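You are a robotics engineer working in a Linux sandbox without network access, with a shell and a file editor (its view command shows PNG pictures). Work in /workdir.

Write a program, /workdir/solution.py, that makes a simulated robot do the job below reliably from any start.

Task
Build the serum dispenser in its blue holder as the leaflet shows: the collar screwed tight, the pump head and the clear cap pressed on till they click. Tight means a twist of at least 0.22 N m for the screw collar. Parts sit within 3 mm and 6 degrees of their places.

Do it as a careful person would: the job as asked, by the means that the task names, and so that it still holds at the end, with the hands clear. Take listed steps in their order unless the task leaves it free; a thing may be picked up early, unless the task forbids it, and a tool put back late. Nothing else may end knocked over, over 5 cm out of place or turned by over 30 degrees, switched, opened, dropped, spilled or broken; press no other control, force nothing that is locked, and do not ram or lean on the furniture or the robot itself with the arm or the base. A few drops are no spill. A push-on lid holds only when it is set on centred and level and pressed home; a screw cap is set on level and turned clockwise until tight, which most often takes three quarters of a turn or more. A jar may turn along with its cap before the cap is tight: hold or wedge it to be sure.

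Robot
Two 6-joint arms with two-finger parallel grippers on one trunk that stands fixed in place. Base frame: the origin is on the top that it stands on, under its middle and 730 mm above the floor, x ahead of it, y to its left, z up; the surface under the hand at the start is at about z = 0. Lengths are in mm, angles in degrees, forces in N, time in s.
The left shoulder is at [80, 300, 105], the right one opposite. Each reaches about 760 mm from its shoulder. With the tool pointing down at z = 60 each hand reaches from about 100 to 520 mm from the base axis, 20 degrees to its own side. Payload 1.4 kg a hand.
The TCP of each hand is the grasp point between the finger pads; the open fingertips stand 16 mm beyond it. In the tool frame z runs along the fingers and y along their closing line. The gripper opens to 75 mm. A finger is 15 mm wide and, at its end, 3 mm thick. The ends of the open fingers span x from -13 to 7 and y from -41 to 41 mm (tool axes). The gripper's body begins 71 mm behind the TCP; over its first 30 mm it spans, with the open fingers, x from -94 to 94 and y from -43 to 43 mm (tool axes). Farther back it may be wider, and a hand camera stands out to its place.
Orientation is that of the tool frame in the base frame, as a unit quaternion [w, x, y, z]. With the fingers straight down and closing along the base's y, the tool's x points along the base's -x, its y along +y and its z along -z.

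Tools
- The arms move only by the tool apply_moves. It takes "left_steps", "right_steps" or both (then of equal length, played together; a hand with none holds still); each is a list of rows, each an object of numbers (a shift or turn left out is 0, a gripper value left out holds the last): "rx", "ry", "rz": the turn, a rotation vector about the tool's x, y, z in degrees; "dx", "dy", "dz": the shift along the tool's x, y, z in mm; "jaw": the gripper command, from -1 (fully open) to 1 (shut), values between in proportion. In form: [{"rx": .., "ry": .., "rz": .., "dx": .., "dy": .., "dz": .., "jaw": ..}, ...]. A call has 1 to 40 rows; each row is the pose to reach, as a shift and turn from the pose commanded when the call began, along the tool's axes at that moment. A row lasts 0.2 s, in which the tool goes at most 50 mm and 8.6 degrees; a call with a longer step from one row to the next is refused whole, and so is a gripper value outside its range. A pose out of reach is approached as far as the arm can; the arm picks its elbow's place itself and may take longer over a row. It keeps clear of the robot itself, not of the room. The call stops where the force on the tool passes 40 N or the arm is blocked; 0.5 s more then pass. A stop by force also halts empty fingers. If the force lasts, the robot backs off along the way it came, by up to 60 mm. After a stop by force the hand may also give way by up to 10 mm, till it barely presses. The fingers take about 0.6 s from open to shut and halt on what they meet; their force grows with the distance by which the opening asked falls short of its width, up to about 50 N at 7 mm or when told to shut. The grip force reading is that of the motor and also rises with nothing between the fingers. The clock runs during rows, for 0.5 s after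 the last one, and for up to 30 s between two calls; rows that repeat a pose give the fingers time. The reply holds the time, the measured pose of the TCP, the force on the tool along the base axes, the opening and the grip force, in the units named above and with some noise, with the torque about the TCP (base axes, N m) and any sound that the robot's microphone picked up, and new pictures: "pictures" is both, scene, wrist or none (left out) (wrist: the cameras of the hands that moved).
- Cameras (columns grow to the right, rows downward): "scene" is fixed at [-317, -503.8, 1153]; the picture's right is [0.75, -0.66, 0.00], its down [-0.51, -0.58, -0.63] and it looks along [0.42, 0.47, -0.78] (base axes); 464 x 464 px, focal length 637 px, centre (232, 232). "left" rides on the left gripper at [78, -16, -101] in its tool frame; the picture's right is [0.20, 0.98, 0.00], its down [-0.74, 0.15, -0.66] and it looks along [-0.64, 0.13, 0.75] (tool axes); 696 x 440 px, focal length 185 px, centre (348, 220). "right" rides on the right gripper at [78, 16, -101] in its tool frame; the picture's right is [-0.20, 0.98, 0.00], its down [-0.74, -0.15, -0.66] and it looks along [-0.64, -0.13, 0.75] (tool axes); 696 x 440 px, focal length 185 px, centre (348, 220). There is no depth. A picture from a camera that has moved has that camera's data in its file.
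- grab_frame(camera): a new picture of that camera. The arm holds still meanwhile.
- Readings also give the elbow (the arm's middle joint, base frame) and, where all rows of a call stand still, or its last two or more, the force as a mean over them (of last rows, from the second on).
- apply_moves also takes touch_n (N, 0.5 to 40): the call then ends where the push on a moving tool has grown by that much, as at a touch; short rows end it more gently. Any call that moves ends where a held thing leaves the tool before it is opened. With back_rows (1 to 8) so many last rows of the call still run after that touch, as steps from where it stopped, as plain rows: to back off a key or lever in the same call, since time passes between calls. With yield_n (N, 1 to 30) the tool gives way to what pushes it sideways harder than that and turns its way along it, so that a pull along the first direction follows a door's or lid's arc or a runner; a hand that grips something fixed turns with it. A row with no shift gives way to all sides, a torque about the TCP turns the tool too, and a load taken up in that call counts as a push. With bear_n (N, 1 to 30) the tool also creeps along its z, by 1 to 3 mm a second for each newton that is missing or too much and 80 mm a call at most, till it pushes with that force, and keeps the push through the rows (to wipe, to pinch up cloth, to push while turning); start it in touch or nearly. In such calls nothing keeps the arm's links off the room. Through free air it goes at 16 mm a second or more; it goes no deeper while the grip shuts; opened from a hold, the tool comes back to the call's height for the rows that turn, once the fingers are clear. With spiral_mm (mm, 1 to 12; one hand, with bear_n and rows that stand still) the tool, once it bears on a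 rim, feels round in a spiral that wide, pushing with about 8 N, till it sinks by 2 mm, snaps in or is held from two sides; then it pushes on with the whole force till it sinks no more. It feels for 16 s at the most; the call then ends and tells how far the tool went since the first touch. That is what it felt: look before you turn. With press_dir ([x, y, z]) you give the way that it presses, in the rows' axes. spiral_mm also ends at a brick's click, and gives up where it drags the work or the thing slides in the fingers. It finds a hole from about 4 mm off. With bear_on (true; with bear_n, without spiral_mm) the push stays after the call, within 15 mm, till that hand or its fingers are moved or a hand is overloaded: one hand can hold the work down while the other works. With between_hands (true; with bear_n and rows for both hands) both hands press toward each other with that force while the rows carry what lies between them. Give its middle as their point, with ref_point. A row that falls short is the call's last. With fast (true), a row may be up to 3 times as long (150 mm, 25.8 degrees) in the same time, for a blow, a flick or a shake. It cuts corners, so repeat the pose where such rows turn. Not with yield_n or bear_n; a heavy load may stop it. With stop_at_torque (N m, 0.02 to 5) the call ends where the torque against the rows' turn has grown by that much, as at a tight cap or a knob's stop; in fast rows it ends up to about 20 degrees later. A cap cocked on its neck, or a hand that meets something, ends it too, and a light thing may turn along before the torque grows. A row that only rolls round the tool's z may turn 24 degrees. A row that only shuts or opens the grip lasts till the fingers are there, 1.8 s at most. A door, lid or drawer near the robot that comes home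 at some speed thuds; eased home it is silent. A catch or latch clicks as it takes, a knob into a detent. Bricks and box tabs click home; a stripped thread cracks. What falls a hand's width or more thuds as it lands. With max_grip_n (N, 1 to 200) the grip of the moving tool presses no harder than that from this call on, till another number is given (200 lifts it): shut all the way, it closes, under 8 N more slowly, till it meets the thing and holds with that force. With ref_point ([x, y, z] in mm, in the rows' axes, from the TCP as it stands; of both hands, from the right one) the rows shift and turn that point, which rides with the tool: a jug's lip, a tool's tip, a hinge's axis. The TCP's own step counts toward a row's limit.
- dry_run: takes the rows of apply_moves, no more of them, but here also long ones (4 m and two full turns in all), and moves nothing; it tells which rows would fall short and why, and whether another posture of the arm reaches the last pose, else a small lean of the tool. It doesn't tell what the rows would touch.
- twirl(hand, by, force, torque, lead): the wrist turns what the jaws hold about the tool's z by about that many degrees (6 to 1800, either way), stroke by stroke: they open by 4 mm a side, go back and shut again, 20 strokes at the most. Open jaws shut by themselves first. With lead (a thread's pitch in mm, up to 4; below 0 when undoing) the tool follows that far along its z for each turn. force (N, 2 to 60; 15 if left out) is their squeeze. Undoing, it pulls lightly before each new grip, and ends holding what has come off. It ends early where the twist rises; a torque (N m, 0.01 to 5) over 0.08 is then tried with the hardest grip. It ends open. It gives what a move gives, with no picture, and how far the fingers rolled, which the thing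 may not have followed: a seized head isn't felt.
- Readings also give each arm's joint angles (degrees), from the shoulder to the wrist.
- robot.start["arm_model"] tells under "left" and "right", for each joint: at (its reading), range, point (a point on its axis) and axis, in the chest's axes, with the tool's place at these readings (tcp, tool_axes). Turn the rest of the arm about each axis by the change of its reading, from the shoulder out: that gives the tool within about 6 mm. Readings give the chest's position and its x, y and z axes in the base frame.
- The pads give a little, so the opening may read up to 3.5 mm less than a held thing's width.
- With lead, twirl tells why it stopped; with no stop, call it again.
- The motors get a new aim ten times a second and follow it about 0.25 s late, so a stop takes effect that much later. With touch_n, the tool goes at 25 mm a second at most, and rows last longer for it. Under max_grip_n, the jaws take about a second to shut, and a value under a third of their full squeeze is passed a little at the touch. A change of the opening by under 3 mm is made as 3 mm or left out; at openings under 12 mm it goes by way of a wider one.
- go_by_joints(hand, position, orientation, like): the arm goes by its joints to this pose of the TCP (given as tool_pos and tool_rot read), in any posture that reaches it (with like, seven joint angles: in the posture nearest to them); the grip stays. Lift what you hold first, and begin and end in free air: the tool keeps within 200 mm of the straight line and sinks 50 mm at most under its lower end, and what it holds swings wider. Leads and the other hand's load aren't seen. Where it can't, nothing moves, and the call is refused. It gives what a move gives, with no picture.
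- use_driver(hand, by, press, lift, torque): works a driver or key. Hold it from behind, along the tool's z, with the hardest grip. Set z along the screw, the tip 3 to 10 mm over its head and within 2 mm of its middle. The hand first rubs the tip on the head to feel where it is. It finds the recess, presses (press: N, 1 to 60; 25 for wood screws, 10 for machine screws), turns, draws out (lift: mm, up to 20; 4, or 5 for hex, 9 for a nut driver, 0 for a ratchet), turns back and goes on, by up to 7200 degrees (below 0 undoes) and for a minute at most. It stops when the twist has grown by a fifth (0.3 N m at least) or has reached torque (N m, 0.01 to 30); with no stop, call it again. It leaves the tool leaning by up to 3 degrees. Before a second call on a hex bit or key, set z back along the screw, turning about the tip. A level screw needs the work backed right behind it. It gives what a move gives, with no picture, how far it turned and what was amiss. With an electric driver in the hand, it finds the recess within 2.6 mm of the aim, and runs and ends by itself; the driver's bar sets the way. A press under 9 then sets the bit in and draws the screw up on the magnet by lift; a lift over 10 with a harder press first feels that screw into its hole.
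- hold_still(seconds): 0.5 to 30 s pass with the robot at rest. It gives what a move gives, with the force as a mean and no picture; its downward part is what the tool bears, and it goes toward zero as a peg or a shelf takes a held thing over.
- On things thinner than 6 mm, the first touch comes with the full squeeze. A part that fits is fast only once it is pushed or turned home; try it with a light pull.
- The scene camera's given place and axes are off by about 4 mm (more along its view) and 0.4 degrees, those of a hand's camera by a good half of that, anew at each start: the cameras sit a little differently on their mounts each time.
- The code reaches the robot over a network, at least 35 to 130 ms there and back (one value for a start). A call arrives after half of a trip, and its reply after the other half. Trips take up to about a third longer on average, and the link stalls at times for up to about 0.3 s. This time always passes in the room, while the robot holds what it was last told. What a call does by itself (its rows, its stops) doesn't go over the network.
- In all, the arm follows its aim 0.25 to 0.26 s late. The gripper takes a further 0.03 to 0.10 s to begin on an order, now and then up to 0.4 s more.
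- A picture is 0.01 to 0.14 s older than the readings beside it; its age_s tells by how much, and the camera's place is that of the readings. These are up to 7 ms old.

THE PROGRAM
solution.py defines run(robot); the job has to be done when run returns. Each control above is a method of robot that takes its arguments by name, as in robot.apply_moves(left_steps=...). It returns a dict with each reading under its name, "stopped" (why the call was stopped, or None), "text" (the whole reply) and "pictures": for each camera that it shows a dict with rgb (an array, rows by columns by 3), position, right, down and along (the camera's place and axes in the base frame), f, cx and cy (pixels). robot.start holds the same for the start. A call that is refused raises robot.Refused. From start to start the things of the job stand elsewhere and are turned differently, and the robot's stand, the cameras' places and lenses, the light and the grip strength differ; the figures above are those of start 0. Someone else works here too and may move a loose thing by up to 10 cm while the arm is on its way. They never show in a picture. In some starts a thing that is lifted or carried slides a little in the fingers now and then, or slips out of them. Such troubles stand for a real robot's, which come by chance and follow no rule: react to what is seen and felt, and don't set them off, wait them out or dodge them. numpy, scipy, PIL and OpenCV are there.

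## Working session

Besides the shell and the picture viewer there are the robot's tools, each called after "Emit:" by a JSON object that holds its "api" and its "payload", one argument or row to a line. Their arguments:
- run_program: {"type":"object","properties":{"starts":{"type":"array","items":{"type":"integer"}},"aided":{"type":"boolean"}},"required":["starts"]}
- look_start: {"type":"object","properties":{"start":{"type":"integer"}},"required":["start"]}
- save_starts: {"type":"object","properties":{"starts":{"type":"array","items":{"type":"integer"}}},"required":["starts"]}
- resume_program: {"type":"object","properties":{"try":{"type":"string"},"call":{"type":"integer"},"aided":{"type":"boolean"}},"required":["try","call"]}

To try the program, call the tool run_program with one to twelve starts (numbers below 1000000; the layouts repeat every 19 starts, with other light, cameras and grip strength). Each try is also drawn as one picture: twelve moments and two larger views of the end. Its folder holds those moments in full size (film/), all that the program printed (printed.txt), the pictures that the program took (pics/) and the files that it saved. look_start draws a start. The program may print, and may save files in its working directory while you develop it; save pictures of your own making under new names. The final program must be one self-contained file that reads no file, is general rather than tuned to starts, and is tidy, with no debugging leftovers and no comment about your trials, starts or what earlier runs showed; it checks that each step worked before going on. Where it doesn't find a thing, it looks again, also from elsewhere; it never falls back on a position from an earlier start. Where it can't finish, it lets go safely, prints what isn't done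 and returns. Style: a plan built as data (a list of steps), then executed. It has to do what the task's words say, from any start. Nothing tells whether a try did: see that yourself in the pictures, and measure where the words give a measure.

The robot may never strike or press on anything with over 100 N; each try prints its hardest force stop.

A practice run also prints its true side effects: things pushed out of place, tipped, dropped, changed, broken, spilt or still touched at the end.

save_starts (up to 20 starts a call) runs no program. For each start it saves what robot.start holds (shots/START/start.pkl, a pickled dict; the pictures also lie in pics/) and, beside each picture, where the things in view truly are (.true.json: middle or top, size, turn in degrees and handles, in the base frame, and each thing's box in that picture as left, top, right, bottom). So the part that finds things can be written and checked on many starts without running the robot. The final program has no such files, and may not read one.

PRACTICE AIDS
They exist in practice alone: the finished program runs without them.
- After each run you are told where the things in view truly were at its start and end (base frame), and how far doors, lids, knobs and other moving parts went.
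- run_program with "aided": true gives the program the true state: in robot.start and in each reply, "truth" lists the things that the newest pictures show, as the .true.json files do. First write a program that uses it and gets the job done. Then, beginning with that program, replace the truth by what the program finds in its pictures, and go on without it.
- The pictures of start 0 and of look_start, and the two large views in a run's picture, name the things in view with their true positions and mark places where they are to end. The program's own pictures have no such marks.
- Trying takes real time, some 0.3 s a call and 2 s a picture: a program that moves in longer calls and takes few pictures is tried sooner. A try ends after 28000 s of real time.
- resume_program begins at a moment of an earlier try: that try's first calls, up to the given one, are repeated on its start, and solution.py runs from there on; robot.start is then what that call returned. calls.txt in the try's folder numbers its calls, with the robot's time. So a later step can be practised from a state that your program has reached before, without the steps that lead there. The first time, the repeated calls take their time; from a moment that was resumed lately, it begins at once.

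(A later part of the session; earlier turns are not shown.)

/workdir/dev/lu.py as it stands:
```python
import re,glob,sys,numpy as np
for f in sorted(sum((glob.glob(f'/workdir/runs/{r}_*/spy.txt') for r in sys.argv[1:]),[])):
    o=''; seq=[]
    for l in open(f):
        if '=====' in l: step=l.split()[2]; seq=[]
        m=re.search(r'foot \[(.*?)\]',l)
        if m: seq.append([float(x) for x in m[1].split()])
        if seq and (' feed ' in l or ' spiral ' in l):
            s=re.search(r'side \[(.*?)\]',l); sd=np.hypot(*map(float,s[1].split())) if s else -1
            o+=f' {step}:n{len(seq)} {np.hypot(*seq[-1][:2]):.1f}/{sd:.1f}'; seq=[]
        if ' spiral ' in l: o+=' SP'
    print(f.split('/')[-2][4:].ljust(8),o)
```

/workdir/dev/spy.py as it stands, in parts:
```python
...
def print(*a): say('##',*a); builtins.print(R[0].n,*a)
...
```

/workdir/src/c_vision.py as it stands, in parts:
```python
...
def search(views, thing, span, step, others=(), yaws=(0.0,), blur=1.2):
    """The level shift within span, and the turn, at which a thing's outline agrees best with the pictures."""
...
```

Emit:
{"api": "run_program", "payload": {
  "starts": [5,6,12,15,4,11,19,20,21,22,23,24],
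  "aided": true
}}

```text
start 5: the program ran to its end; ended at 834 s after 466 calls; force stops 0; side effects: none; picture: runs/031_start5/film.png
truly, at the start (base frame, mm): square outer case middle [315.0, 245.0, 41.0], turned -132.0 degrees; serum cartridge middle [212.0, -85.0, 44.0], turned -160.0 degrees; pump insert middle [127.0, -20.0, 23.0], turned -95.0 degrees; return spring middle [338.0, -132.0, 6.0], turned -29.0 degrees; screw collar middle [201.0, 93.0, 15.0], turned -9.0 degrees; pump head middle [55.0, 56.0, 13.0], turned -110.0 degrees; clear cap middle [349.0, 101.0, 21.0], turned -36.0 degrees; yellow hose plug middle [289.0, -285.0, 7.0], turned 180.0 degrees; black hose plug middle [243.0, -285.0, 7.0], turned 180.0 degrees; white hose plug middle [197.0, -285.0, 7.0], turned 180.0 degrees; serum dispenser leaflet middle [511.0, 4.0, 133.0], turned -88.0 degrees; red hose plug middle [151.0, -285.0, 7.0], turned 180.0 degrees
truly, at the end (base frame, mm): square outer case middle [250.0, 0.0, 51.0], turned -180.0 degrees; pump insert middle [250.0, 1.0, 111.0], turned -116.0 degrees; screw collar middle [250.0, 0.0, 97.0], turned -26.0 degrees; pump head middle [250.0, 1.0, 131.0], turned -36.0 degrees; clear cap middle [250.0, 0.0, 128.0], turned -59.0 degrees; black hose plug middle [243.0, -285.0, 7.0], turned 180.0 degrees; yellow hose plug middle [289.0, -285.0, 7.0], turned 180.0 degrees; white hose plug middle [197.0, -285.0, 7.0], turned 180.0 degrees; red hose plug middle [151.0, -285.0, 7.0], turned 180.0 degrees; pump stand middle [230.0, 190.0, 7.0], turned -90.0 degrees; hose chart middle [547.0, -650.0, 114.0], turned -90.0 degrees
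ALL DONE 466 1309

start 6: the program ran to its end; ended at 842 s after 504 calls; force stops 0; side effects: none; picture: runs/031_start6/film.png
truly, at the start (base frame, mm): square outer case middle [348.0, -3.0, 41.0], turned 68.0 degrees; serum cartridge middle [73.0, 152.0, 44.0], turned -86.0 degrees; pump insert middle [97.0, 35.0, 23.0], turned -124.0 degrees; return spring middle [260.0, -50.0, 6.0], turned 67.0 degrees; screw collar middle [199.0, -46.0, 15.0], turned 129.0 degrees; pump head middle [302.0, -95.0, 13.0], turned -4.0 degrees; clear cap middle [198.0, 133.0, 21.0], turned -86.0 degrees; yellow hose plug middle [289.0, -235.0, 7.0], turned 180.0 degrees; black hose plug middle [243.0, -235.0, 7.0], turned 180.0 degrees; white hose plug middle [197.0, -235.0, 7.0], turned 180.0 degrees; red hose plug middle [151.0, -235.0, 7.0], turned 180.0 degrees; pump stand middle [230.0, 240.0, 7.0], turned -90.0 degrees; serum dispenser leaflet middle [513.0, 64.0, 133.0], turned -96.0 degrees; hose chart middle [547.0, -600.0, 114.0], turned -90.0 degrees
truly, at the end (base frame, mm): square outer case middle [250.0, 50.0, 51.0], turned 89.0 degrees; pump insert middle [250.0, 50.0, 111.0], turned -109.0 degrees; screw collar middle [250.0, 50.0, 97.0], turned 122.0 degrees; pump head middle [250.0, 50.0, 131.0], turned 3.0 degrees; clear cap middle [250.0, 50.0, 128.0], turned -97.0 degrees; pump stand middle [230.0, 240.0, 7.0], turned -90.0 degrees; black hose plug middle [243.0, -235.0, 7.0], turned 180.0 degrees; yellow hose plug middle [289.0, -235.0, 7.0], turned 180.0 degrees; white hose plug middle [197.0, -235.0, 7.0], turned 180.0 degrees; red hose plug middle [151.0, -235.0, 7.0], turned 180.0 degrees; hose chart middle [547.0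, -600.0, 114.0], turned -90.0 degrees; serum dispenser leaflet middle [513.0, 64.0, 133.0], turned -96.0 degrees
ALL DONE 504 1313

start 12: the program ran to its end; ended at 916 s after 511 calls; force stops 0; side effects: none; picture: runs/031_start12/film.png
truly, at the start (base frame, mm): square outer case middle [169.0, 28.0, 41.0], turned -47.0 degrees; serum cartridge middle [234.0, -101.0, 44.0], turned -44.0 degrees; pump insert middle [220.0, 144.0, 23.0], turned 88.0 degrees; return spring middle [399.0, 12.0, 6.0], turned 176.0 degrees; screw collar middle [427.0, -106.0, 15.0], turned 78.0 degrees; pump head middle [469.0, -203.0, 13.0], turned 38.0 degrees; clear cap middle [356.0, 117.0, 21.0], turned 174.0 degrees; yellow hose plug middle [339.0, -285.0, 7.0], turned 180.0 degrees; black hose plug middle [293.0, -285.0, 7.0], turned 180.0 degrees; pump stand middle [280.0, 190.0, 7.0], turned -90.0 degrees; white hose plug middle [247.0, -285.0, 7.0], turned 180.0 degrees; red hose plug middle [201.0, -285.0, 7.0], turned 180.0 degrees; serum dispenser leaflet middle [571.0, 53.0, 133.0], turned -90.0 degrees
truly, at the end (base frame, mm): square outer case middle [300.0, 0.0, 51.0], turned -91.0 degrees; pump insert middle [300.0, 1.0, 111.0], turned 79.0 degrees; screw collar middle [300.0, 0.0, 97.0], turned 121.0 degrees; pump head middle [300.0, 1.0, 131.0], turned 58.0 degrees; clear cap middle [300.0, 0.0, 128.0], turned 154.0 degrees; white hose plug middle [247.0, -285.0, 7.0], turned 180.0 degrees; black hose plug middle [293.0, -285.0, 7.0], turned 180.0 degrees; red hose plug middle [201.0, -285.0, 7.0], turned 180.0 degrees; yellow hose plug middle [339.0, -285.0, 7.0], turned 180.0 degrees; pump stand middle [280.0, 190.0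, 7.0], turned -90.0 degrees; hose chart middle [597.0, -650.0, 114.0], turned -90.0 degrees
373 Trying again: the spring was not where it had been.
ALL DONE 511 1359

start 15: the program ran to its end; ended at 776 s after 461 calls; force stops 0; side effects: none; picture: runs/031_start15/film.png
truly, at the start (base frame, mm): square outer case middle [307.0, 227.0, 41.0], turned 175.0 degrees; serum cartridge middle [114.0, 107.0, 44.0], turned 76.0 degrees; pump insert middle [234.0, 203.0, 23.0], turned -179.0 degrees; return spring middle [423.0, 104.0, 6.0], turned 127.0 degrees; screw collar middle [416.0, 227.0, 15.0], turned 163.0 degrees; pump head middle [259.0, -115.0, 13.0], turned -124.0 degrees; clear cap middle [193.0, 28.0, 21.0], turned -130.0 degrees; yellow hose plug middle [339.0, -185.0, 7.0], turned 180.0 degrees; black hose plug middle [293.0, -185.0, 7.0], turned 180.0 degrees; pump stand middle [280.0, 290.0, 7.0], turned -90.0 degrees; white hose plug middle [247.0, -185.0, 7.0], turned 180.0 degrees; red hose plug middle [201.0, -185.0, 7.0], turned 180.0 degrees; serum dispenser leaflet middle [571.0, 86.0, 133.0], turned -93.0 degrees; hose chart middle [597.0, -550.0, 114.0], turned -90.0 degrees
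truly, at the end (base frame, mm): square outer case middle [300.0, 101.0, 51.0], turned 180.0 degrees; pump insert middle [300.0, 100.0, 111.0], turned 149.0 degrees; screw collar middle [300.0, 101.0, 97.0], turned 119.0 degrees; pump head middle [300.0, 100.0, 131.0], turned -98.0 degrees; clear cap middle [300.0, 101.0, 128.0], turned -108.0 degrees; pump stand middle [280.0, 290.0, 7.0], turned -90.0 degrees; white hose plug middle [247.0, -185.0, 7.0], turned 180.0 degrees; black hose plug middle [293.0, -185.0, 7.0], turned 180.0 degrees; red hose plug middle [201.0, -185.0, 7.0], turned 180.0 degrees; yellow hose plug middle [339.0, -185.0, 7.0], turned 180.0 degrees; hose chart middle [597.0, -550.0, 114.0], turned -90.0 degrees; serum dispenser leaflet middle [571.0, 86.0, 133.0], turned -93.0 degrees
ALL DONE 461 1221

start 4: the program ran to its end; ended at 832 s after 508 calls; force stops 0; side effects: none; picture: runs/031_start4/film.png
truly, at the start (base frame, mm): square outer case middle [144.0, 125.0, 41.0], turned 175.0 degrees; serum cartridge middle [179.0, -66.0, 44.0], turned 44.0 degrees; pump insert middle [205.0, 153.0, 23.0], turned 52.0 degrees; return spring middle [366.0, -188.0, 6.0], turned -172.0 degrees; screw collar middle [304.0, 188.0, 15.0], turned 122.0 degrees; pump head middle [83.0, 30.0, 13.0], turned 59.0 degrees; clear cap middle [247.0, -104.0, 21.0], turned -164.0 degrees; yellow hose plug middle [289.0, -235.0, 7.0], turned 180.0 degrees; black hose plug middle [243.0, -235.0, 7.0], turned 180.0 degrees; white hose plug middle [197.0, -235.0, 7.0], turned 180.0 degrees; pump stand middle [230.0, 240.0, 7.0], turned -90.0 degrees; serum dispenser leaflet middle [530.0, 128.0, 133.0], turned -90.0 degrees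; hose chart middle [547.0, -600.0, 114.0], turned -90.0 degrees
truly, at the end (base frame, mm): square outer case middle [249.0, 50.0, 51.0], turned 180.0 degrees; screw collar middle [249.0, 50.0, 97.0], turned 83.0 degrees; pump head middle [250.0, 51.0, 131.0], turned 153.0 degrees; clear cap middle [249.0, 50.0, 128.0], turned -153.0 degrees; pump stand middle [230.0, 240.0, 7.0], turned -90.0 degrees; black hose plug middle [243.0, -235.0, 7.0], turned 180.0 degrees; yellow hose plug middle [289.0, -235.0, 7.0], turned 180.0 degrees; white hose plug middle [197.0, -235.0, 7.0], turned 180.0 degrees; red hose plug middle [151.0, -235.0, 7.0], turned 180.0 degrees; hose chart middle [547.0, -600.0, 114.0], turned -90.0 degrees; serum dispenser leaflet middle [530.0, 128.0, 133.0], turned -90.0 degrees
ALL DONE 508 1349

start 11: the program ran to its end; ended at 718 s after 462 calls; force stops 1, the hardest at 40 N; side effects: none; picture: runs/031_start11/film.png
truly, at the start (base frame, mm): square outer case middle [248.0, 250.0, 41.0], turned 14.0 degrees; serum cartridge middle [391.0, 341.0, 44.0], turned -90.0 degrees; pump insert middle [313.0, 363.0, 23.0], turned -12.0 degrees; return spring middle [136.0, 512.0, 6.0], turned -73.0 degrees; screw collar middle [123.0, 615.0, 15.0], turned 116.0 degrees; pump head middle [61.0, 516.0, 13.0], turned 40.0 degrees; clear cap middle [348.0, 524.0, 21.0], turned 114.0 degrees; hose chart middle [547.0, -200.0, 114.0], turned -90.0 degrees; yellow hose plug middle [289.0, 165.0, 7.0], turned 180.0 degrees; serum dispenser leaflet middle [529.0, 450.0, 133.0], turned -90.0 degrees; pump stand middle [230.0, 640.0, 7.0], turned -90.0 degrees
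truly, at the end (base frame, mm): square outer case middle [250.0, 450.0, 51.0], turned 0.0 degrees; screw collar middle [250.0, 450.0, 97.0], turned 68.0 degrees; pump head middle [250.0, 450.0, 131.0], turned -13.0 degrees; clear cap middle [250.0, 450.0, 128.0], turned 96.0 degrees; yellow hose plug middle [289.0, 165.0, 7.0], turned 180.0 degrees; black hose plug middle [243.0, 165.0, 7.0], turned 180.0 degrees; white hose plug middle [197.0, 165.0, 7.0], turned 180.0 degrees; serum dispenser leaflet middle [529.0, 450.0, 133.0], turned -90.0 degrees; hose chart middle [547.0, -200.0, 114.0], turned -90.0 degrees
ALL DONE 462 1101

start 19: the program ran to its end; ended at 775 s after 473 calls; force stops 0; side effects: none; picture: runs/031_start19/film.png
truly, at the start (base frame, mm): square outer case middle [242.0, 213.0, 41.0], turned -89.0 degrees; serum cartridge middle [118.0, 113.0, 44.0], turned 7.0 degrees; pump insert middle [361.0, 222.0, 23.0], turned 62.0 degrees; return spring middle [393.0, 171.0, 6.0], turned -150.0 degrees; screw collar middle [144.0, -23.0, 15.0], turned -16.0 degrees; pump head middle [175.0, 184.0, 13.0], turned 78.0 degrees; clear cap middle [277.0, -43.0, 21.0], turned 34.0 degrees; yellow hose plug middle [289.0, -185.0, 7.0], turned 180.0 degrees; black hose plug middle [243.0, -185.0, 7.0], turned 180.0 degrees; white hose plug middle [197.0, -185.0, 7.0], turned 180.0 degrees; pump stand middle [230.0, 290.0, 7.0], turned -90.0 degrees; red hose plug middle [151.0, -185.0, 7.0], turned 180.0 degrees; serum dispenser leaflet middle [523.0, 107.0, 133.0], turned -89.0 degrees; hose chart middle [547.0, -550.0, 114.0], turned -90.0 degrees
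truly, at the end (base frame, mm): square outer case middle [250.0, 100.0, 51.0], turned 180.0 degrees; screw collar middle [250.0, 100.0, 97.0], turned 4.0 degrees; pump head middle [249.0, 99.0, 131.0], turned 137.0 degrees; clear cap middle [250.0, 100.0, 128.0], turned 45.0 degrees; pump stand middle [230.0, 290.0, 7.0], turned -90.0 degrees; black hose plug middle [243.0, -185.0, 7.0], turned 180.0 degrees; yellow hose plug middle [289.0, -185.0, 7.0], turned 180.0 degrees; white hose plug middle [197.0, -185.0, 7.0], turned 180.0 degrees; red hose plug middle [151.0, -185.0, 7.0], turned 180.0 degrees; hose chart middle [547.0, -550.0, 114.0], turned -90.0 degrees; serum dispenser leaflet middle [523.0, 107.0, 133.0], turned -89.0 degrees
172 Trying again: the pump insert was not where it had been.
ALL DONE 473 1221

start 20: the program ran to its end; ended at 914 s after 508 calls; force stops 0; side effects: none; picture: runs/031_start20/film.png
truly, at the start (base frame, mm): square outer case middle [388.0, 78.0, 41.0], turned 54.0 degrees; serum cartridge middle [410.0, -61.0, 44.0], turned 174.0 degrees; pump insert middle [114.0, 127.0, 23.0], turned -38.0 degrees; return spring middle [430.0, 8.0, 6.0], turned -123.0 degrees; screw collar middle [138.0, 22.0, 15.0], turned 52.0 degrees; pump head middle [206.0, 18.0, 13.0], turned 125.0 degrees; clear cap middle [156.0, -62.0, 21.0], turned -29.0 degrees; yellow hose plug middle [339.0, -285.0, 7.0], turned 180.0 degrees; black hose plug middle [293.0, -285.0, 7.0], turned 180.0 degrees; pump stand middle [280.0, 190.0, 7.0], turned -90.0 degrees; white hose plug middle [247.0, -285.0, 7.0], turned 180.0 degrees; red hose plug middle [201.0, -285.0, 7.0], turned 180.0 degrees; serum dispenser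 leaflet middle [572.0, -19.0, 133.0], turned -92.0 degrees
truly, at the end (base frame, mm): square outer case middle [300.0, 0.0, 51.0], turned 0.0 degrees; serum cartridge middle [300.0, 0.0, 58.0], turned -170.0 degrees; pump insert middle [300.0, 0.0, 111.0], turned -25.0 degrees; return spring middle [300.0, -1.0, 120.0], turned -131.0 degrees; screw collar middle [300.0, 0.0, 97.0], turned 21.0 degrees; pump head middle [300.0, 0.0, 131.0], turned 102.0 degrees; clear cap middle [300.0, 0.0, 128.0], turned -47.0 degrees; white hose plug middle [247.0, -285.0, 7.0], turned 180.0 degrees; black hose plug middle [293.0, -285.0, 7.0], turned 180.0 degrees; red hose plug middle [201.0, -285.0, 7.0], turned 180.0 degrees; yellow hose plug middle [339.0, -285.0, 7.0], turned 180.0 degrees; pump stand middle [280.0, 190.0, 7.0], turned -90.0 degrees; hose chart middle [597.0, -650.0, 114.0], turned -90.0 degrees
171 Trying again: the pump insert was not where it had been.
359 Trying again: the spring was not where it had been.
ALL DONE 508 1366

start 21: the program ran to its end; ended at 830 s after 487 calls; force stops 1, the hardest at 40 N; side effects: none; picture: runs/031_start21/film.png
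truly, at the start (base frame, mm): square outer case middle [241.0, -112.0, 41.0], turned 166.0 degrees; serum cartridge middle [190.0, -7.0, 44.0], turned -76.0 degrees; pump insert middle [381.0, 175.0, 23.0], turned -82.0 degrees; return spring middle [303.0, -111.0, 6.0], turned -69.0 degrees; screw collar middle [398.0, -15.0, 15.0], turned 21.0 degrees; pump head middle [348.0, -140.0, 13.0], turned 169.0 degrees; clear cap middle [247.0, 119.0, 21.0], turned -89.0 degrees; yellow hose plug middle [339.0, -285.0, 7.0], turned 180.0 degrees; black hose plug middle [293.0, -285.0, 7.0], turned 180.0 degrees; pump stand middle [280.0, 190.0, 7.0], turned -90.0 degrees; white hose plug middle [247.0, -285.0, 7.0], turned 180.0 degrees; serum dispenser leaflet middle [551.0, 76.0, 133.0], turned -94.0 degrees
truly, at the end (base frame, mm): square outer case middle [300.0, -1.0, 51.0], turned -180.0 degrees; pump insert middle [300.0, -1.0, 111.0], turned -114.0 degrees; return spring middle [301.0, -1.0, 120.0], turned -62.0 degrees; screw collar middle [300.0, -1.0, 97.0], turned -3.0 degrees; pump head middle [300.0, -1.0, 131.0], turned -167.0 degrees; clear cap middle [300.0, -1.0, 128.0], turned -103.0 degrees; white hose plug middle [247.0, -285.0, 7.0], turned 180.0 degrees; black hose plug middle [293.0, -285.0, 7.0], turned 180.0 degrees; red hose plug middle [201.0, -285.0, 7.0], turned 180.0 degrees; yellow hose plug middle [339.0, -285.0, 7.0], turned 180.0 degrees; pump stand middle [280.0, 190.0, 7.0], turned -90.0 degrees; hose chart middle [597.0, -650.0, 114.0], turned -90.0 degrees; serum dispenser leaflet middle [551.0, 76.0, 133.0], turned -94.0 degrees
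ALL DONE 487 1280

start 22: the program ran to its end; ended at 853 s after 481 calls; force stops 0; side effects: none; picture: runs/031_start22/film.png
truly, at the start (base frame, mm): square outer case middle [319.0, 289.0, 41.0], turned -23.0 degrees; serum cartridge middle [425.0, -31.0, 44.0], turned -170.0 degrees; pump insert middle [378.0, 174.0, 23.0], turned -101.0 degrees; screw collar middle [224.0, 266.0, 15.0], turned -8.0 degrees; pump head middle [247.0, 134.0, 13.0], turned 107.0 degrees; clear cap middle [397.0, -161.0, 21.0], turned -140.0 degrees; yellow hose plug middle [339.0, -285.0, 7.0], turned 180.0 degrees; black hose plug middle [293.0, -285.0, 7.0], turned 180.0 degrees; pump stand middle [280.0, 190.0, 7.0], turned -90.0 degrees; white hose plug middle [247.0, -285.0, 7.0], turned 180.0 degrees; red hose plug middle [201.0, -285.0, 7.0], turned 180.0 degrees; serum dispenser leaflet middle [578.0, -43.0, 133.0], turned -91.0 degrees
truly, at the end (base frame, mm): square outer case middle [300.0, 0.0, 51.0], turned -91.0 degrees; pump insert middle [301.0, 0.0, 111.0], turned -133.0 degrees; return spring middle [301.0, 1.0, 120.0], turned 59.0 degrees; screw collar middle [300.0, 0.0, 97.0], turned -88.0 degrees; pump head middle [301.0, 0.0, 131.0], turned 89.0 degrees; clear cap middle [300.0, 0.0, 128.0], turned -113.0 degrees; white hose plug middle [247.0, -285.0, 7.0], turned 180.0 degrees; black hose plug middle [293.0, -285.0, 7.0], turned 180.0 degrees; red hose plug middle [201.0, -285.0, 7.0], turned 180.0 degrees; yellow hose plug middle [339.0, -285.0, 7.0], turned 180.0 degrees; pump stand middle [280.0, 190.0, 7.0], turned -90.0 degrees; hose chart middle [597.0, -650.0, 114.0], turned -90.0 degrees
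ALL DONE 481 1269

start 23: the program ran to its end; ended at 803 s after 469 calls; force stops 0; side effects: none; picture: runs/031_start23/film.png
truly, at the start (base frame, mm): square outer case middle [144.0, 125.0, 41.0], turned 175.0 degrees; serum cartridge middle [179.0, -66.0, 44.0], turned 44.0 degrees; pump insert middle [205.0, 153.0, 23.0], turned 52.0 degrees; return spring middle [366.0, -188.0, 6.0], turned -172.0 degrees; screw collar middle [304.0, 188.0, 15.0], turned 122.0 degrees; pump head middle [83.0, 30.0, 13.0], turned 59.0 degrees; clear cap middle [247.0, -104.0, 21.0], turned -164.0 degrees; yellow hose plug middle [289.0, -235.0, 7.0], turned 180.0 degrees; black hose plug middle [243.0, -235.0, 7.0], turned 180.0 degrees; white hose plug middle [197.0, -235.0, 7.0], turned 180.0 degrees; pump stand middle [230.0, 240.0, 7.0], turned -90.0 degrees; serum dispenser leaflet middle [530.0, 128.0, 133.0], turned -90.0 degrees; hose chart middle [547.0, -600.0, 114.0], turned -90.0 degrees
truly, at the end (base frame, mm): square outer case middle [250.0, 51.0, 51.0], turned 180.0 degrees; screw collar middle [250.0, 51.0, 97.0], turned 85.0 degrees; pump head middle [250.0, 51.0, 131.0], turned 153.0 degrees; clear cap middle [250.0, 51.0, 128.0], turned -152.0 degrees; pump stand middle [230.0, 240.0, 7.0], turned -90.0 degrees; black hose plug middle [243.0, -235.0, 7.0], turned 180.0 degrees; yellow hose plug middle [289.0, -235.0, 7.0], turned 180.0 degrees; white hose plug middle [197.0, -235.0, 7.0], turned 180.0 degrees; red hose plug middle [151.0, -235.0, 7.0], turned 180.0 degrees; hose chart middle [547.0, -600.0, 114.0], turned -90.0 degrees; serum dispenser leaflet middle [530.0, 128.0, 133.0], turned -90.0 degrees
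ALL DONE 469 1224

start 24: the program ran to its end; ended at 859 s after 493 calls; force stops 0; side effects: none; picture: runs/031_start24/film.png
truly, at the start (base frame, mm): square outer case middle [315.0, 245.0, 41.0], turned -132.0 degrees; serum cartridge middle [212.0, -85.0, 44.0], turned -160.0 degrees; pump insert middle [127.0, -20.0, 23.0], turned -95.0 degrees; return spring middle [338.0, -132.0, 6.0], turned -29.0 degrees; screw collar middle [201.0, 93.0, 15.0], turned -9.0 degrees; clear cap middle [349.0, 101.0, 21.0], turned -36.0 degrees; yellow hose plug middle [289.0, -285.0, 7.0], turned 180.0 degrees; black hose plug middle [243.0, -285.0, 7.0], turned 180.0 degrees; pump stand middle [230.0, 190.0, 7.0], turned -90.0 degrees; white hose plug middle [197.0, -285.0, 7.0], turned 180.0 degrees; serum dispenser leaflet middle [511.0, 4.0, 133.0], turned -88.0 degrees; red hose plug middle [151.0, -285.0, 7.0], turned 180.0 degrees
truly, at the end (base frame, mm): square outer case middle [250.0, 0.0, 51.0], turned 180.0 degrees; pump insert middle [251.0, 0.0, 111.0], turned -116.0 degrees; screw collar middle [250.0, 0.0, 97.0], turned -29.0 degrees; pump head middle [251.0, 0.0, 131.0], turned -37.0 degrees; clear cap middle [250.0, 0.0, 128.0], turned -59.0 degrees; black hose plug middle [243.0, -285.0, 7.0], turned 180.0 degrees; yellow hose plug middle [289.0, -285.0, 7.0], turned 180.0 degrees; white hose plug middle [197.0, -285.0, 7.0], turned 180.0 degrees; red hose plug middle [151.0, -285.0, 7.0], turned 180.0 degrees; pump stand middle [230.0, 190.0, 7.0], turned -90.0 degrees; hose chart middle [547.0, -650.0, 114.0], turned -90.0 degrees
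ALL DONE 493 1336
```

```bash
cd /workdir && grep -n "STOP\|SLID\|spiral\|FAILED\|hunt\|cand" runs/031_*/spy.txt | grep -v "^runs/031_start[0-9]*/spy.txt:[2-8]:" | cut -c10-330; python3 dev/lu.py 031
```

```text
start11/spy.txt:159: 401 feed [23. 28.] 135.0@0/-0 130.4@0/1 126.6@0/1 125.3@0/6 124.2@2/4 123.8@4/8 123.5@6/11 122.6@8/13 122.2@11/15 122.1@13/16 121.6@15/17 117.5@18/1 snap STOP stopped in row 2 (left hand): the force on the tool passed its limit at 40 N (the readings are from after the stop); the commanded pose is no
start12/spy.txt:153: 380   cand spring 0 3 0.30[393. -66.] 0.02[466. -24.] 0.00[531. -67.] 0.01[466. -79.]
start12/spy.txt:154: 380 hunt spring [392.7 -66.3   6. ] tilt 0 dir 109
start19/spy.txt:63: 179   cand pump insert 0 3 0.38[355. 231.] -0.01[373. 243.] 0.01[354. 190.] 0.00[364. 209.]
start19/spy.txt:64: 179 hunt pump insert [354.8 230.7  22.7] tilt 0 dir -107
start20/spy.txt:66: 178   cand pump insert 0 3 0.50[ 45. 143.] -0.00[17. -7.] 0.01[30. 18.] 0.00[ 58. 169.]
start20/spy.txt:67: 178 hunt pump insert [ 44.9 143.1  22.7] tilt 0 dir -72
start20/spy.txt:134: 367   cand spring 0 3 0.12[429.   7.] 0.01[474. -82.] 0.01[ 472. -106.] 0.02[477.  50.]
start20/spy.txt:135: 369   cand spring 0 4 0.13[429.   7.] 0.01[474. -82.] 0.00[322. 116.] 0.01[ 473. -105.]
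start20/spy.txt:136: 371   cand spring 0 5 0.12[428.   8.] 0.00[497. 100.] 0.00[482.  97.] 0.00[507. 127.]
start20/spy.txt:137: 371   cand spring 0 5 0.12[428.   8.] 0.00[497. 100.] 0.00[482.  97.] 0.00[507. 127.]
start20/spy.txt:138: 371   cand spring 90.0 5 0.10[422.   3.] 0.11[422.   4.] 0.04[428.   6.]
start20/spy.txt:139: 371 hunt spring [428.5   7.5   6. ] tilt 0 dir -164
start21/spy.txt:62: 163 feed [20.5 30. ] 116.0@0/1 114.4@0/4 114.3@2/4 114.2@4/8 114.1@7/10 113.8@9/9 113.6@12/13 113.3@14/13 112.2@16/18 109.7@18/19 106.4@19/20 105.3@20/23 102.0@22/1 STOP stopped in row 2 (right hand): the force on the tool passed its limit at 40 N (the readings are from after the stop); the commanded
start24/spy.txt:113: 263 spiral [ 1.9  0.5 -4.8] None 
start11   1:n4 0.6/0.8 2:n4 0.2/0.4 3:n5 0.4/0.2 4:n4 0.1/0.4 6:n6 0.5/0.6 7:n1 0.2/0.3 8:n11 0.2/1.6
start12   1:n5 0.5/1.3 2:n6 0.5/0.2 3:n5 0.5/1.9 4:n8 0.4/0.4 6:n4 0.3/0.2 7:n7 0.2/1.0 8:n4 0.2/1.5
start15   1:n2 0.2/0.3 2:n2 0.2/1.3 3:n1 0.4/0.2 4:n3 0.2/0.7 6:n5 0.3/1.1 7:n6 0.1/1.9 8:n5 0.3/1.3
start19   1:n4 0.4/1.0 2:n2 0.1/0.6 3:n1 0.2/0.4 4:n4 0.3/0.7 6:n1 0.3/1.2 7:n5 0.3/1.3 8:n5 0.6/0.4
start20   1:n4 0.4/0.2 2:n3 0.3/0.7 3:n4 0.5/0.6 4:n4 0.1/0.4 6:n4 0.4/0.1 7:n4 0.2/0.7 8:n6 0.3/0.6
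start21   1:n6 0.5/1.2 2:n4 0.4/0.3 3:n5 0.4/1.3 4:n4 0.4/0.4 6:n7 0.6/1.0 7:n6 0.3/0.8 8:n4 0.3/0.4
start22   1:n2 0.2/0.8 2:n6 0.3/0.9 3:n4 0.2/0.4 4:n5 0.4/1.0 6:n4 0.2/0.2 7:n6 0.1/1.4 8:n4 0.4/2.3
start23   1:n2 0.3/0.7 2:n2 0.2/0.5 3:n2 0.3/0.5 4:n6 0.1/0.4 6:n3 0.4/1.4 7:n7 0.4/0.6 8:n6 0.5/1.8
start24   1:n1 0.2/1.0 2:n4 0.4/0.7 3:n3 0.4/0.9 4:n10 1.0/1.3 SP 6:n3 0.3/0.9 7:n6 0.4/0.9 8:n5 0.4/1.6
start4    1:n6 0.5/0.7 2:n2 0.2/0.2 3:n3 0.5/0.4 4:n5 0.4/0.7 6:n6 0.4/0.4 7:n6 0.5/2.0 8:n7 0.3/0.3
start5    1:n4 0.4/1.2 2:n3 0.3/1.4 3:n3 0.2/0.4 4:n6 0.4/0.8 6:n5 0.2/1.0 7:n6 0.2/0.6 8:n3 0.2/2.4
start6    1:n6 0.1/0.6 2:n4 0.5/0.9 3:n1 0.1/2.0 4:n5 0.1/1.2 6:n7 0.4/0.4 7:n7 0.4/1.8 8:n11 0.5/0.9
```

```bash
cd /workdir && for p in case cartridge insert collar spring head cap; do echo -n "$p: "; grep -h "measure.*$p" runs/031_*/spy.txt | sed "s/.*$p //" | python3 -c "
import sys,re
print(' '.join(l.split()[0]+'/%.2f'%max(map(float,re.search(r'\[(.*)\]',l)[1].split())) for l in sys.stdin))"; done; grep -h HEARD runs/031_*/spy.txt | awk '{print $3,$4}' | sort | uniq -c; for f in runs/031_*/spy.txt; do echo -n "$(echo $f | cut -d/ -f2): "; grep -E "HEARD|=====" $f | awk '{ if ($2=="=====") s=$3; else printf "%s:%s ", s, $3 }'; echo; done
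```

```text
case: 10.1/0.67 10.3/0.64 10.0/0.68 10.4/0.67 10.6/0.66 10.2/0.69 10.0/0.64 10.2/0.62 10.2/0.66 10.2/0.64 10.5/0.64 10.1/0.68
cartridge: 24.5/0.73 13.2/0.70 26.6/0.75 13.5/0.78 23.9/0.77 14.6/0.79 25.1/0.69 13.9/0.67 25.7/0.72 13.2/0.77 25.5/0.74 13.6/0.76 24.9/0.75 13.2/0.76 25.8/0.67 14.0/0.73 23.9/0.74 14.0/0.76 25.3/0.73 14.5/0.75 24.8/0.76 13.4/0.76 25.9/0.74 13.7/0.76
insert: 87.6/0.60 87.7/0.56 88.5/0.53 87.6/0.55 87.9/0.52 89.0/0.51 88.1/0.50 87.8/0.51 88.6/0.58 87.3/0.56 87.5/0.56 88.9/0.49
collar: 88.1/0.65 82.0/0.70 87.8/0.69 83.8/0.72 87.8/0.69 82.8/0.73 87.4/0.65 82.6/0.72 87.8/0.70 82.5/0.70 87.5/0.73 81.8/0.67 87.3/0.67 82.6/0.71 87.1/0.65 83.3/0.69 88.1/0.71 82.6/0.71 87.2/0.63 82.3/0.71 87.6/0.72 82.0/0.71 87.3/0.69 82.1/0.71
spring: 113.6/0.38 114.8/0.38 113.0/0.32 113.9/0.35 114.3/0.34 114.2/0.26 114.0/0.34 115.0/0.32 114.0/0.24 113.8/0.36 114.7/0.29 113.7/0.34
head: 118.0/0.69 118.8/0.62 119.4/0.70 118.6/0.73 118.9/0.70 117.8/0.70 119.2/0.72 118.8/0.57 118.9/0.61 119.2/0.61 118.8/0.63 119.0/0.72
cap: 107.4/0.51 107.3/0.46 106.4/0.42 108.7/0.45 107.2/0.63 106.5/0.58 107.9/0.62 108.4/0.43 107.1/0.44 109.4/0.44 108.9/0.44 108.9/0.43 107.8/0.61
     24 snap 
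031_start11: 7:snap 8:snap 
031_start12: 7:snap 8:snap 
031_start15: 7:snap 8:snap 
031_start19: 7:snap 8:snap 
031_start20: 7:snap 8:snap 
031_start21: 7:snap 8:snap 
031_start22: 7:snap 8:snap 
031_start23: 7:snap 8:snap 
031_start24: 7:snap 8:snap 
031_start4: 7:snap 8:snap 
031_start5: 7:snap 8:snap 
031_start6: 7:snap 8:snap 
```

```bash
cd /workdir; ls; ls dev src dev/src 2>/dev/null; cat dev/mk.sh; wc -l src/*.py dev/src/*.py 2>/dev/null
```

```text
__pycache__
dev
pics
runs
shots
solution.py
src
start0
dev:
__pycache__
a.txt
b.txt
base.py
bench_0.pkl
bench_1.pkl
bench_10.pkl
bench_11.pkl
bench_12.pkl
bench_13.pkl
bench_14.pkl
bench_15.pkl
bench_16.pkl
bench_17.pkl
bench_18.pkl
bench_2.pkl
bench_3.pkl
bench_4.pkl
bench_5.pkl
bench_6.pkl
bench_7.pkl
bench_8.pkl
bench_9.pkl
cal_0.pkl
cal_1.pkl
cal_10.pkl
cal_11.pkl
cal_12.pkl
cal_13.pkl
cal_14.pkl
cal_15.pkl
cal_16.pkl
cal_17.pkl
cal_18.pkl
cal_2.pkl
cal_3.pkl
cal_4.pkl
cal_5.pkl
cal_6.pkl
cal_7.pkl
cal_8.pkl
cal_9.pkl
carve.py
ck_012_48.pkl
cloud_0.pkl
cloud_1.pkl
cloud_11.pkl
cloud_12.pkl
cloud_14.pkl
cloud_18.pkl
cloud_3.pkl
cloud_4.pkl
cloud_9.pkl
d1.py
d2.py
d3.py
ex.py
fitk.py
fitk2.py
g1.py
g2.py
g3.py
g4.py
gauge.py
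geo.py
h1.py
held.pkl
hook.py
hs.py
k1.py
k2.py
k3.py
k4.py
k5.py
kin.py
l1.py
lay.py
leaf.py
lib.py
lu.py
m0.png
m1.png
m2.py
m3.py
mask_left.png
mask_right.png
meas.pkl
mk.sh
mkheld.py
models.py
mont.py
n1.py
nud.npy
obj1.pkl
obj2.pkl
obj3.pkl
occ.npy
p1.py
q.py
r2.py
reach.py
s1.py
sfm.py
sfm2.py
show.py
sl.py
spy.py
src_bak1
src_bak2
survey_solution.py
sv.py
sv2.py
t1.py
t10.py
t11.py
t2.py
t3.py
t4.py
t5.py
t6.py
t7.py
t8.py
t9.py
tr.py
v.png
v2.png
w.py
w2.py

src:
a_core.py
b_shapes.py
c_vision.py
d_calib.py
e_bench.py
f_plan.py
g_parts.py
h_skills.py
z_main.py
#!/bin/bash
# usage: mk.sh [driver.py]  -> solution.py = src (+ hook + driver)
if [ -z "$1" ]; then cat /workdir/src/[a-z]_*.py > /workdir/solution.py
else cat /workdir/src/[a-z]_*.py /workdir/dev/hook.py /workdir/dev/spy.py /workdir/dev/$1 > /workdir/solution.py; fi
python3 -m py_compile /workdir/solution.py
  310 src/a_core.py
  169 src/b_shapes.py
  285 src/c_vision.py
   65 src/d_calib.py
  160 src/e_bench.py
  188 src/f_plan.py
   44 src/g_parts.py
  410 src/h_skills.py
   28 src/z_main.py
 1659 total
```

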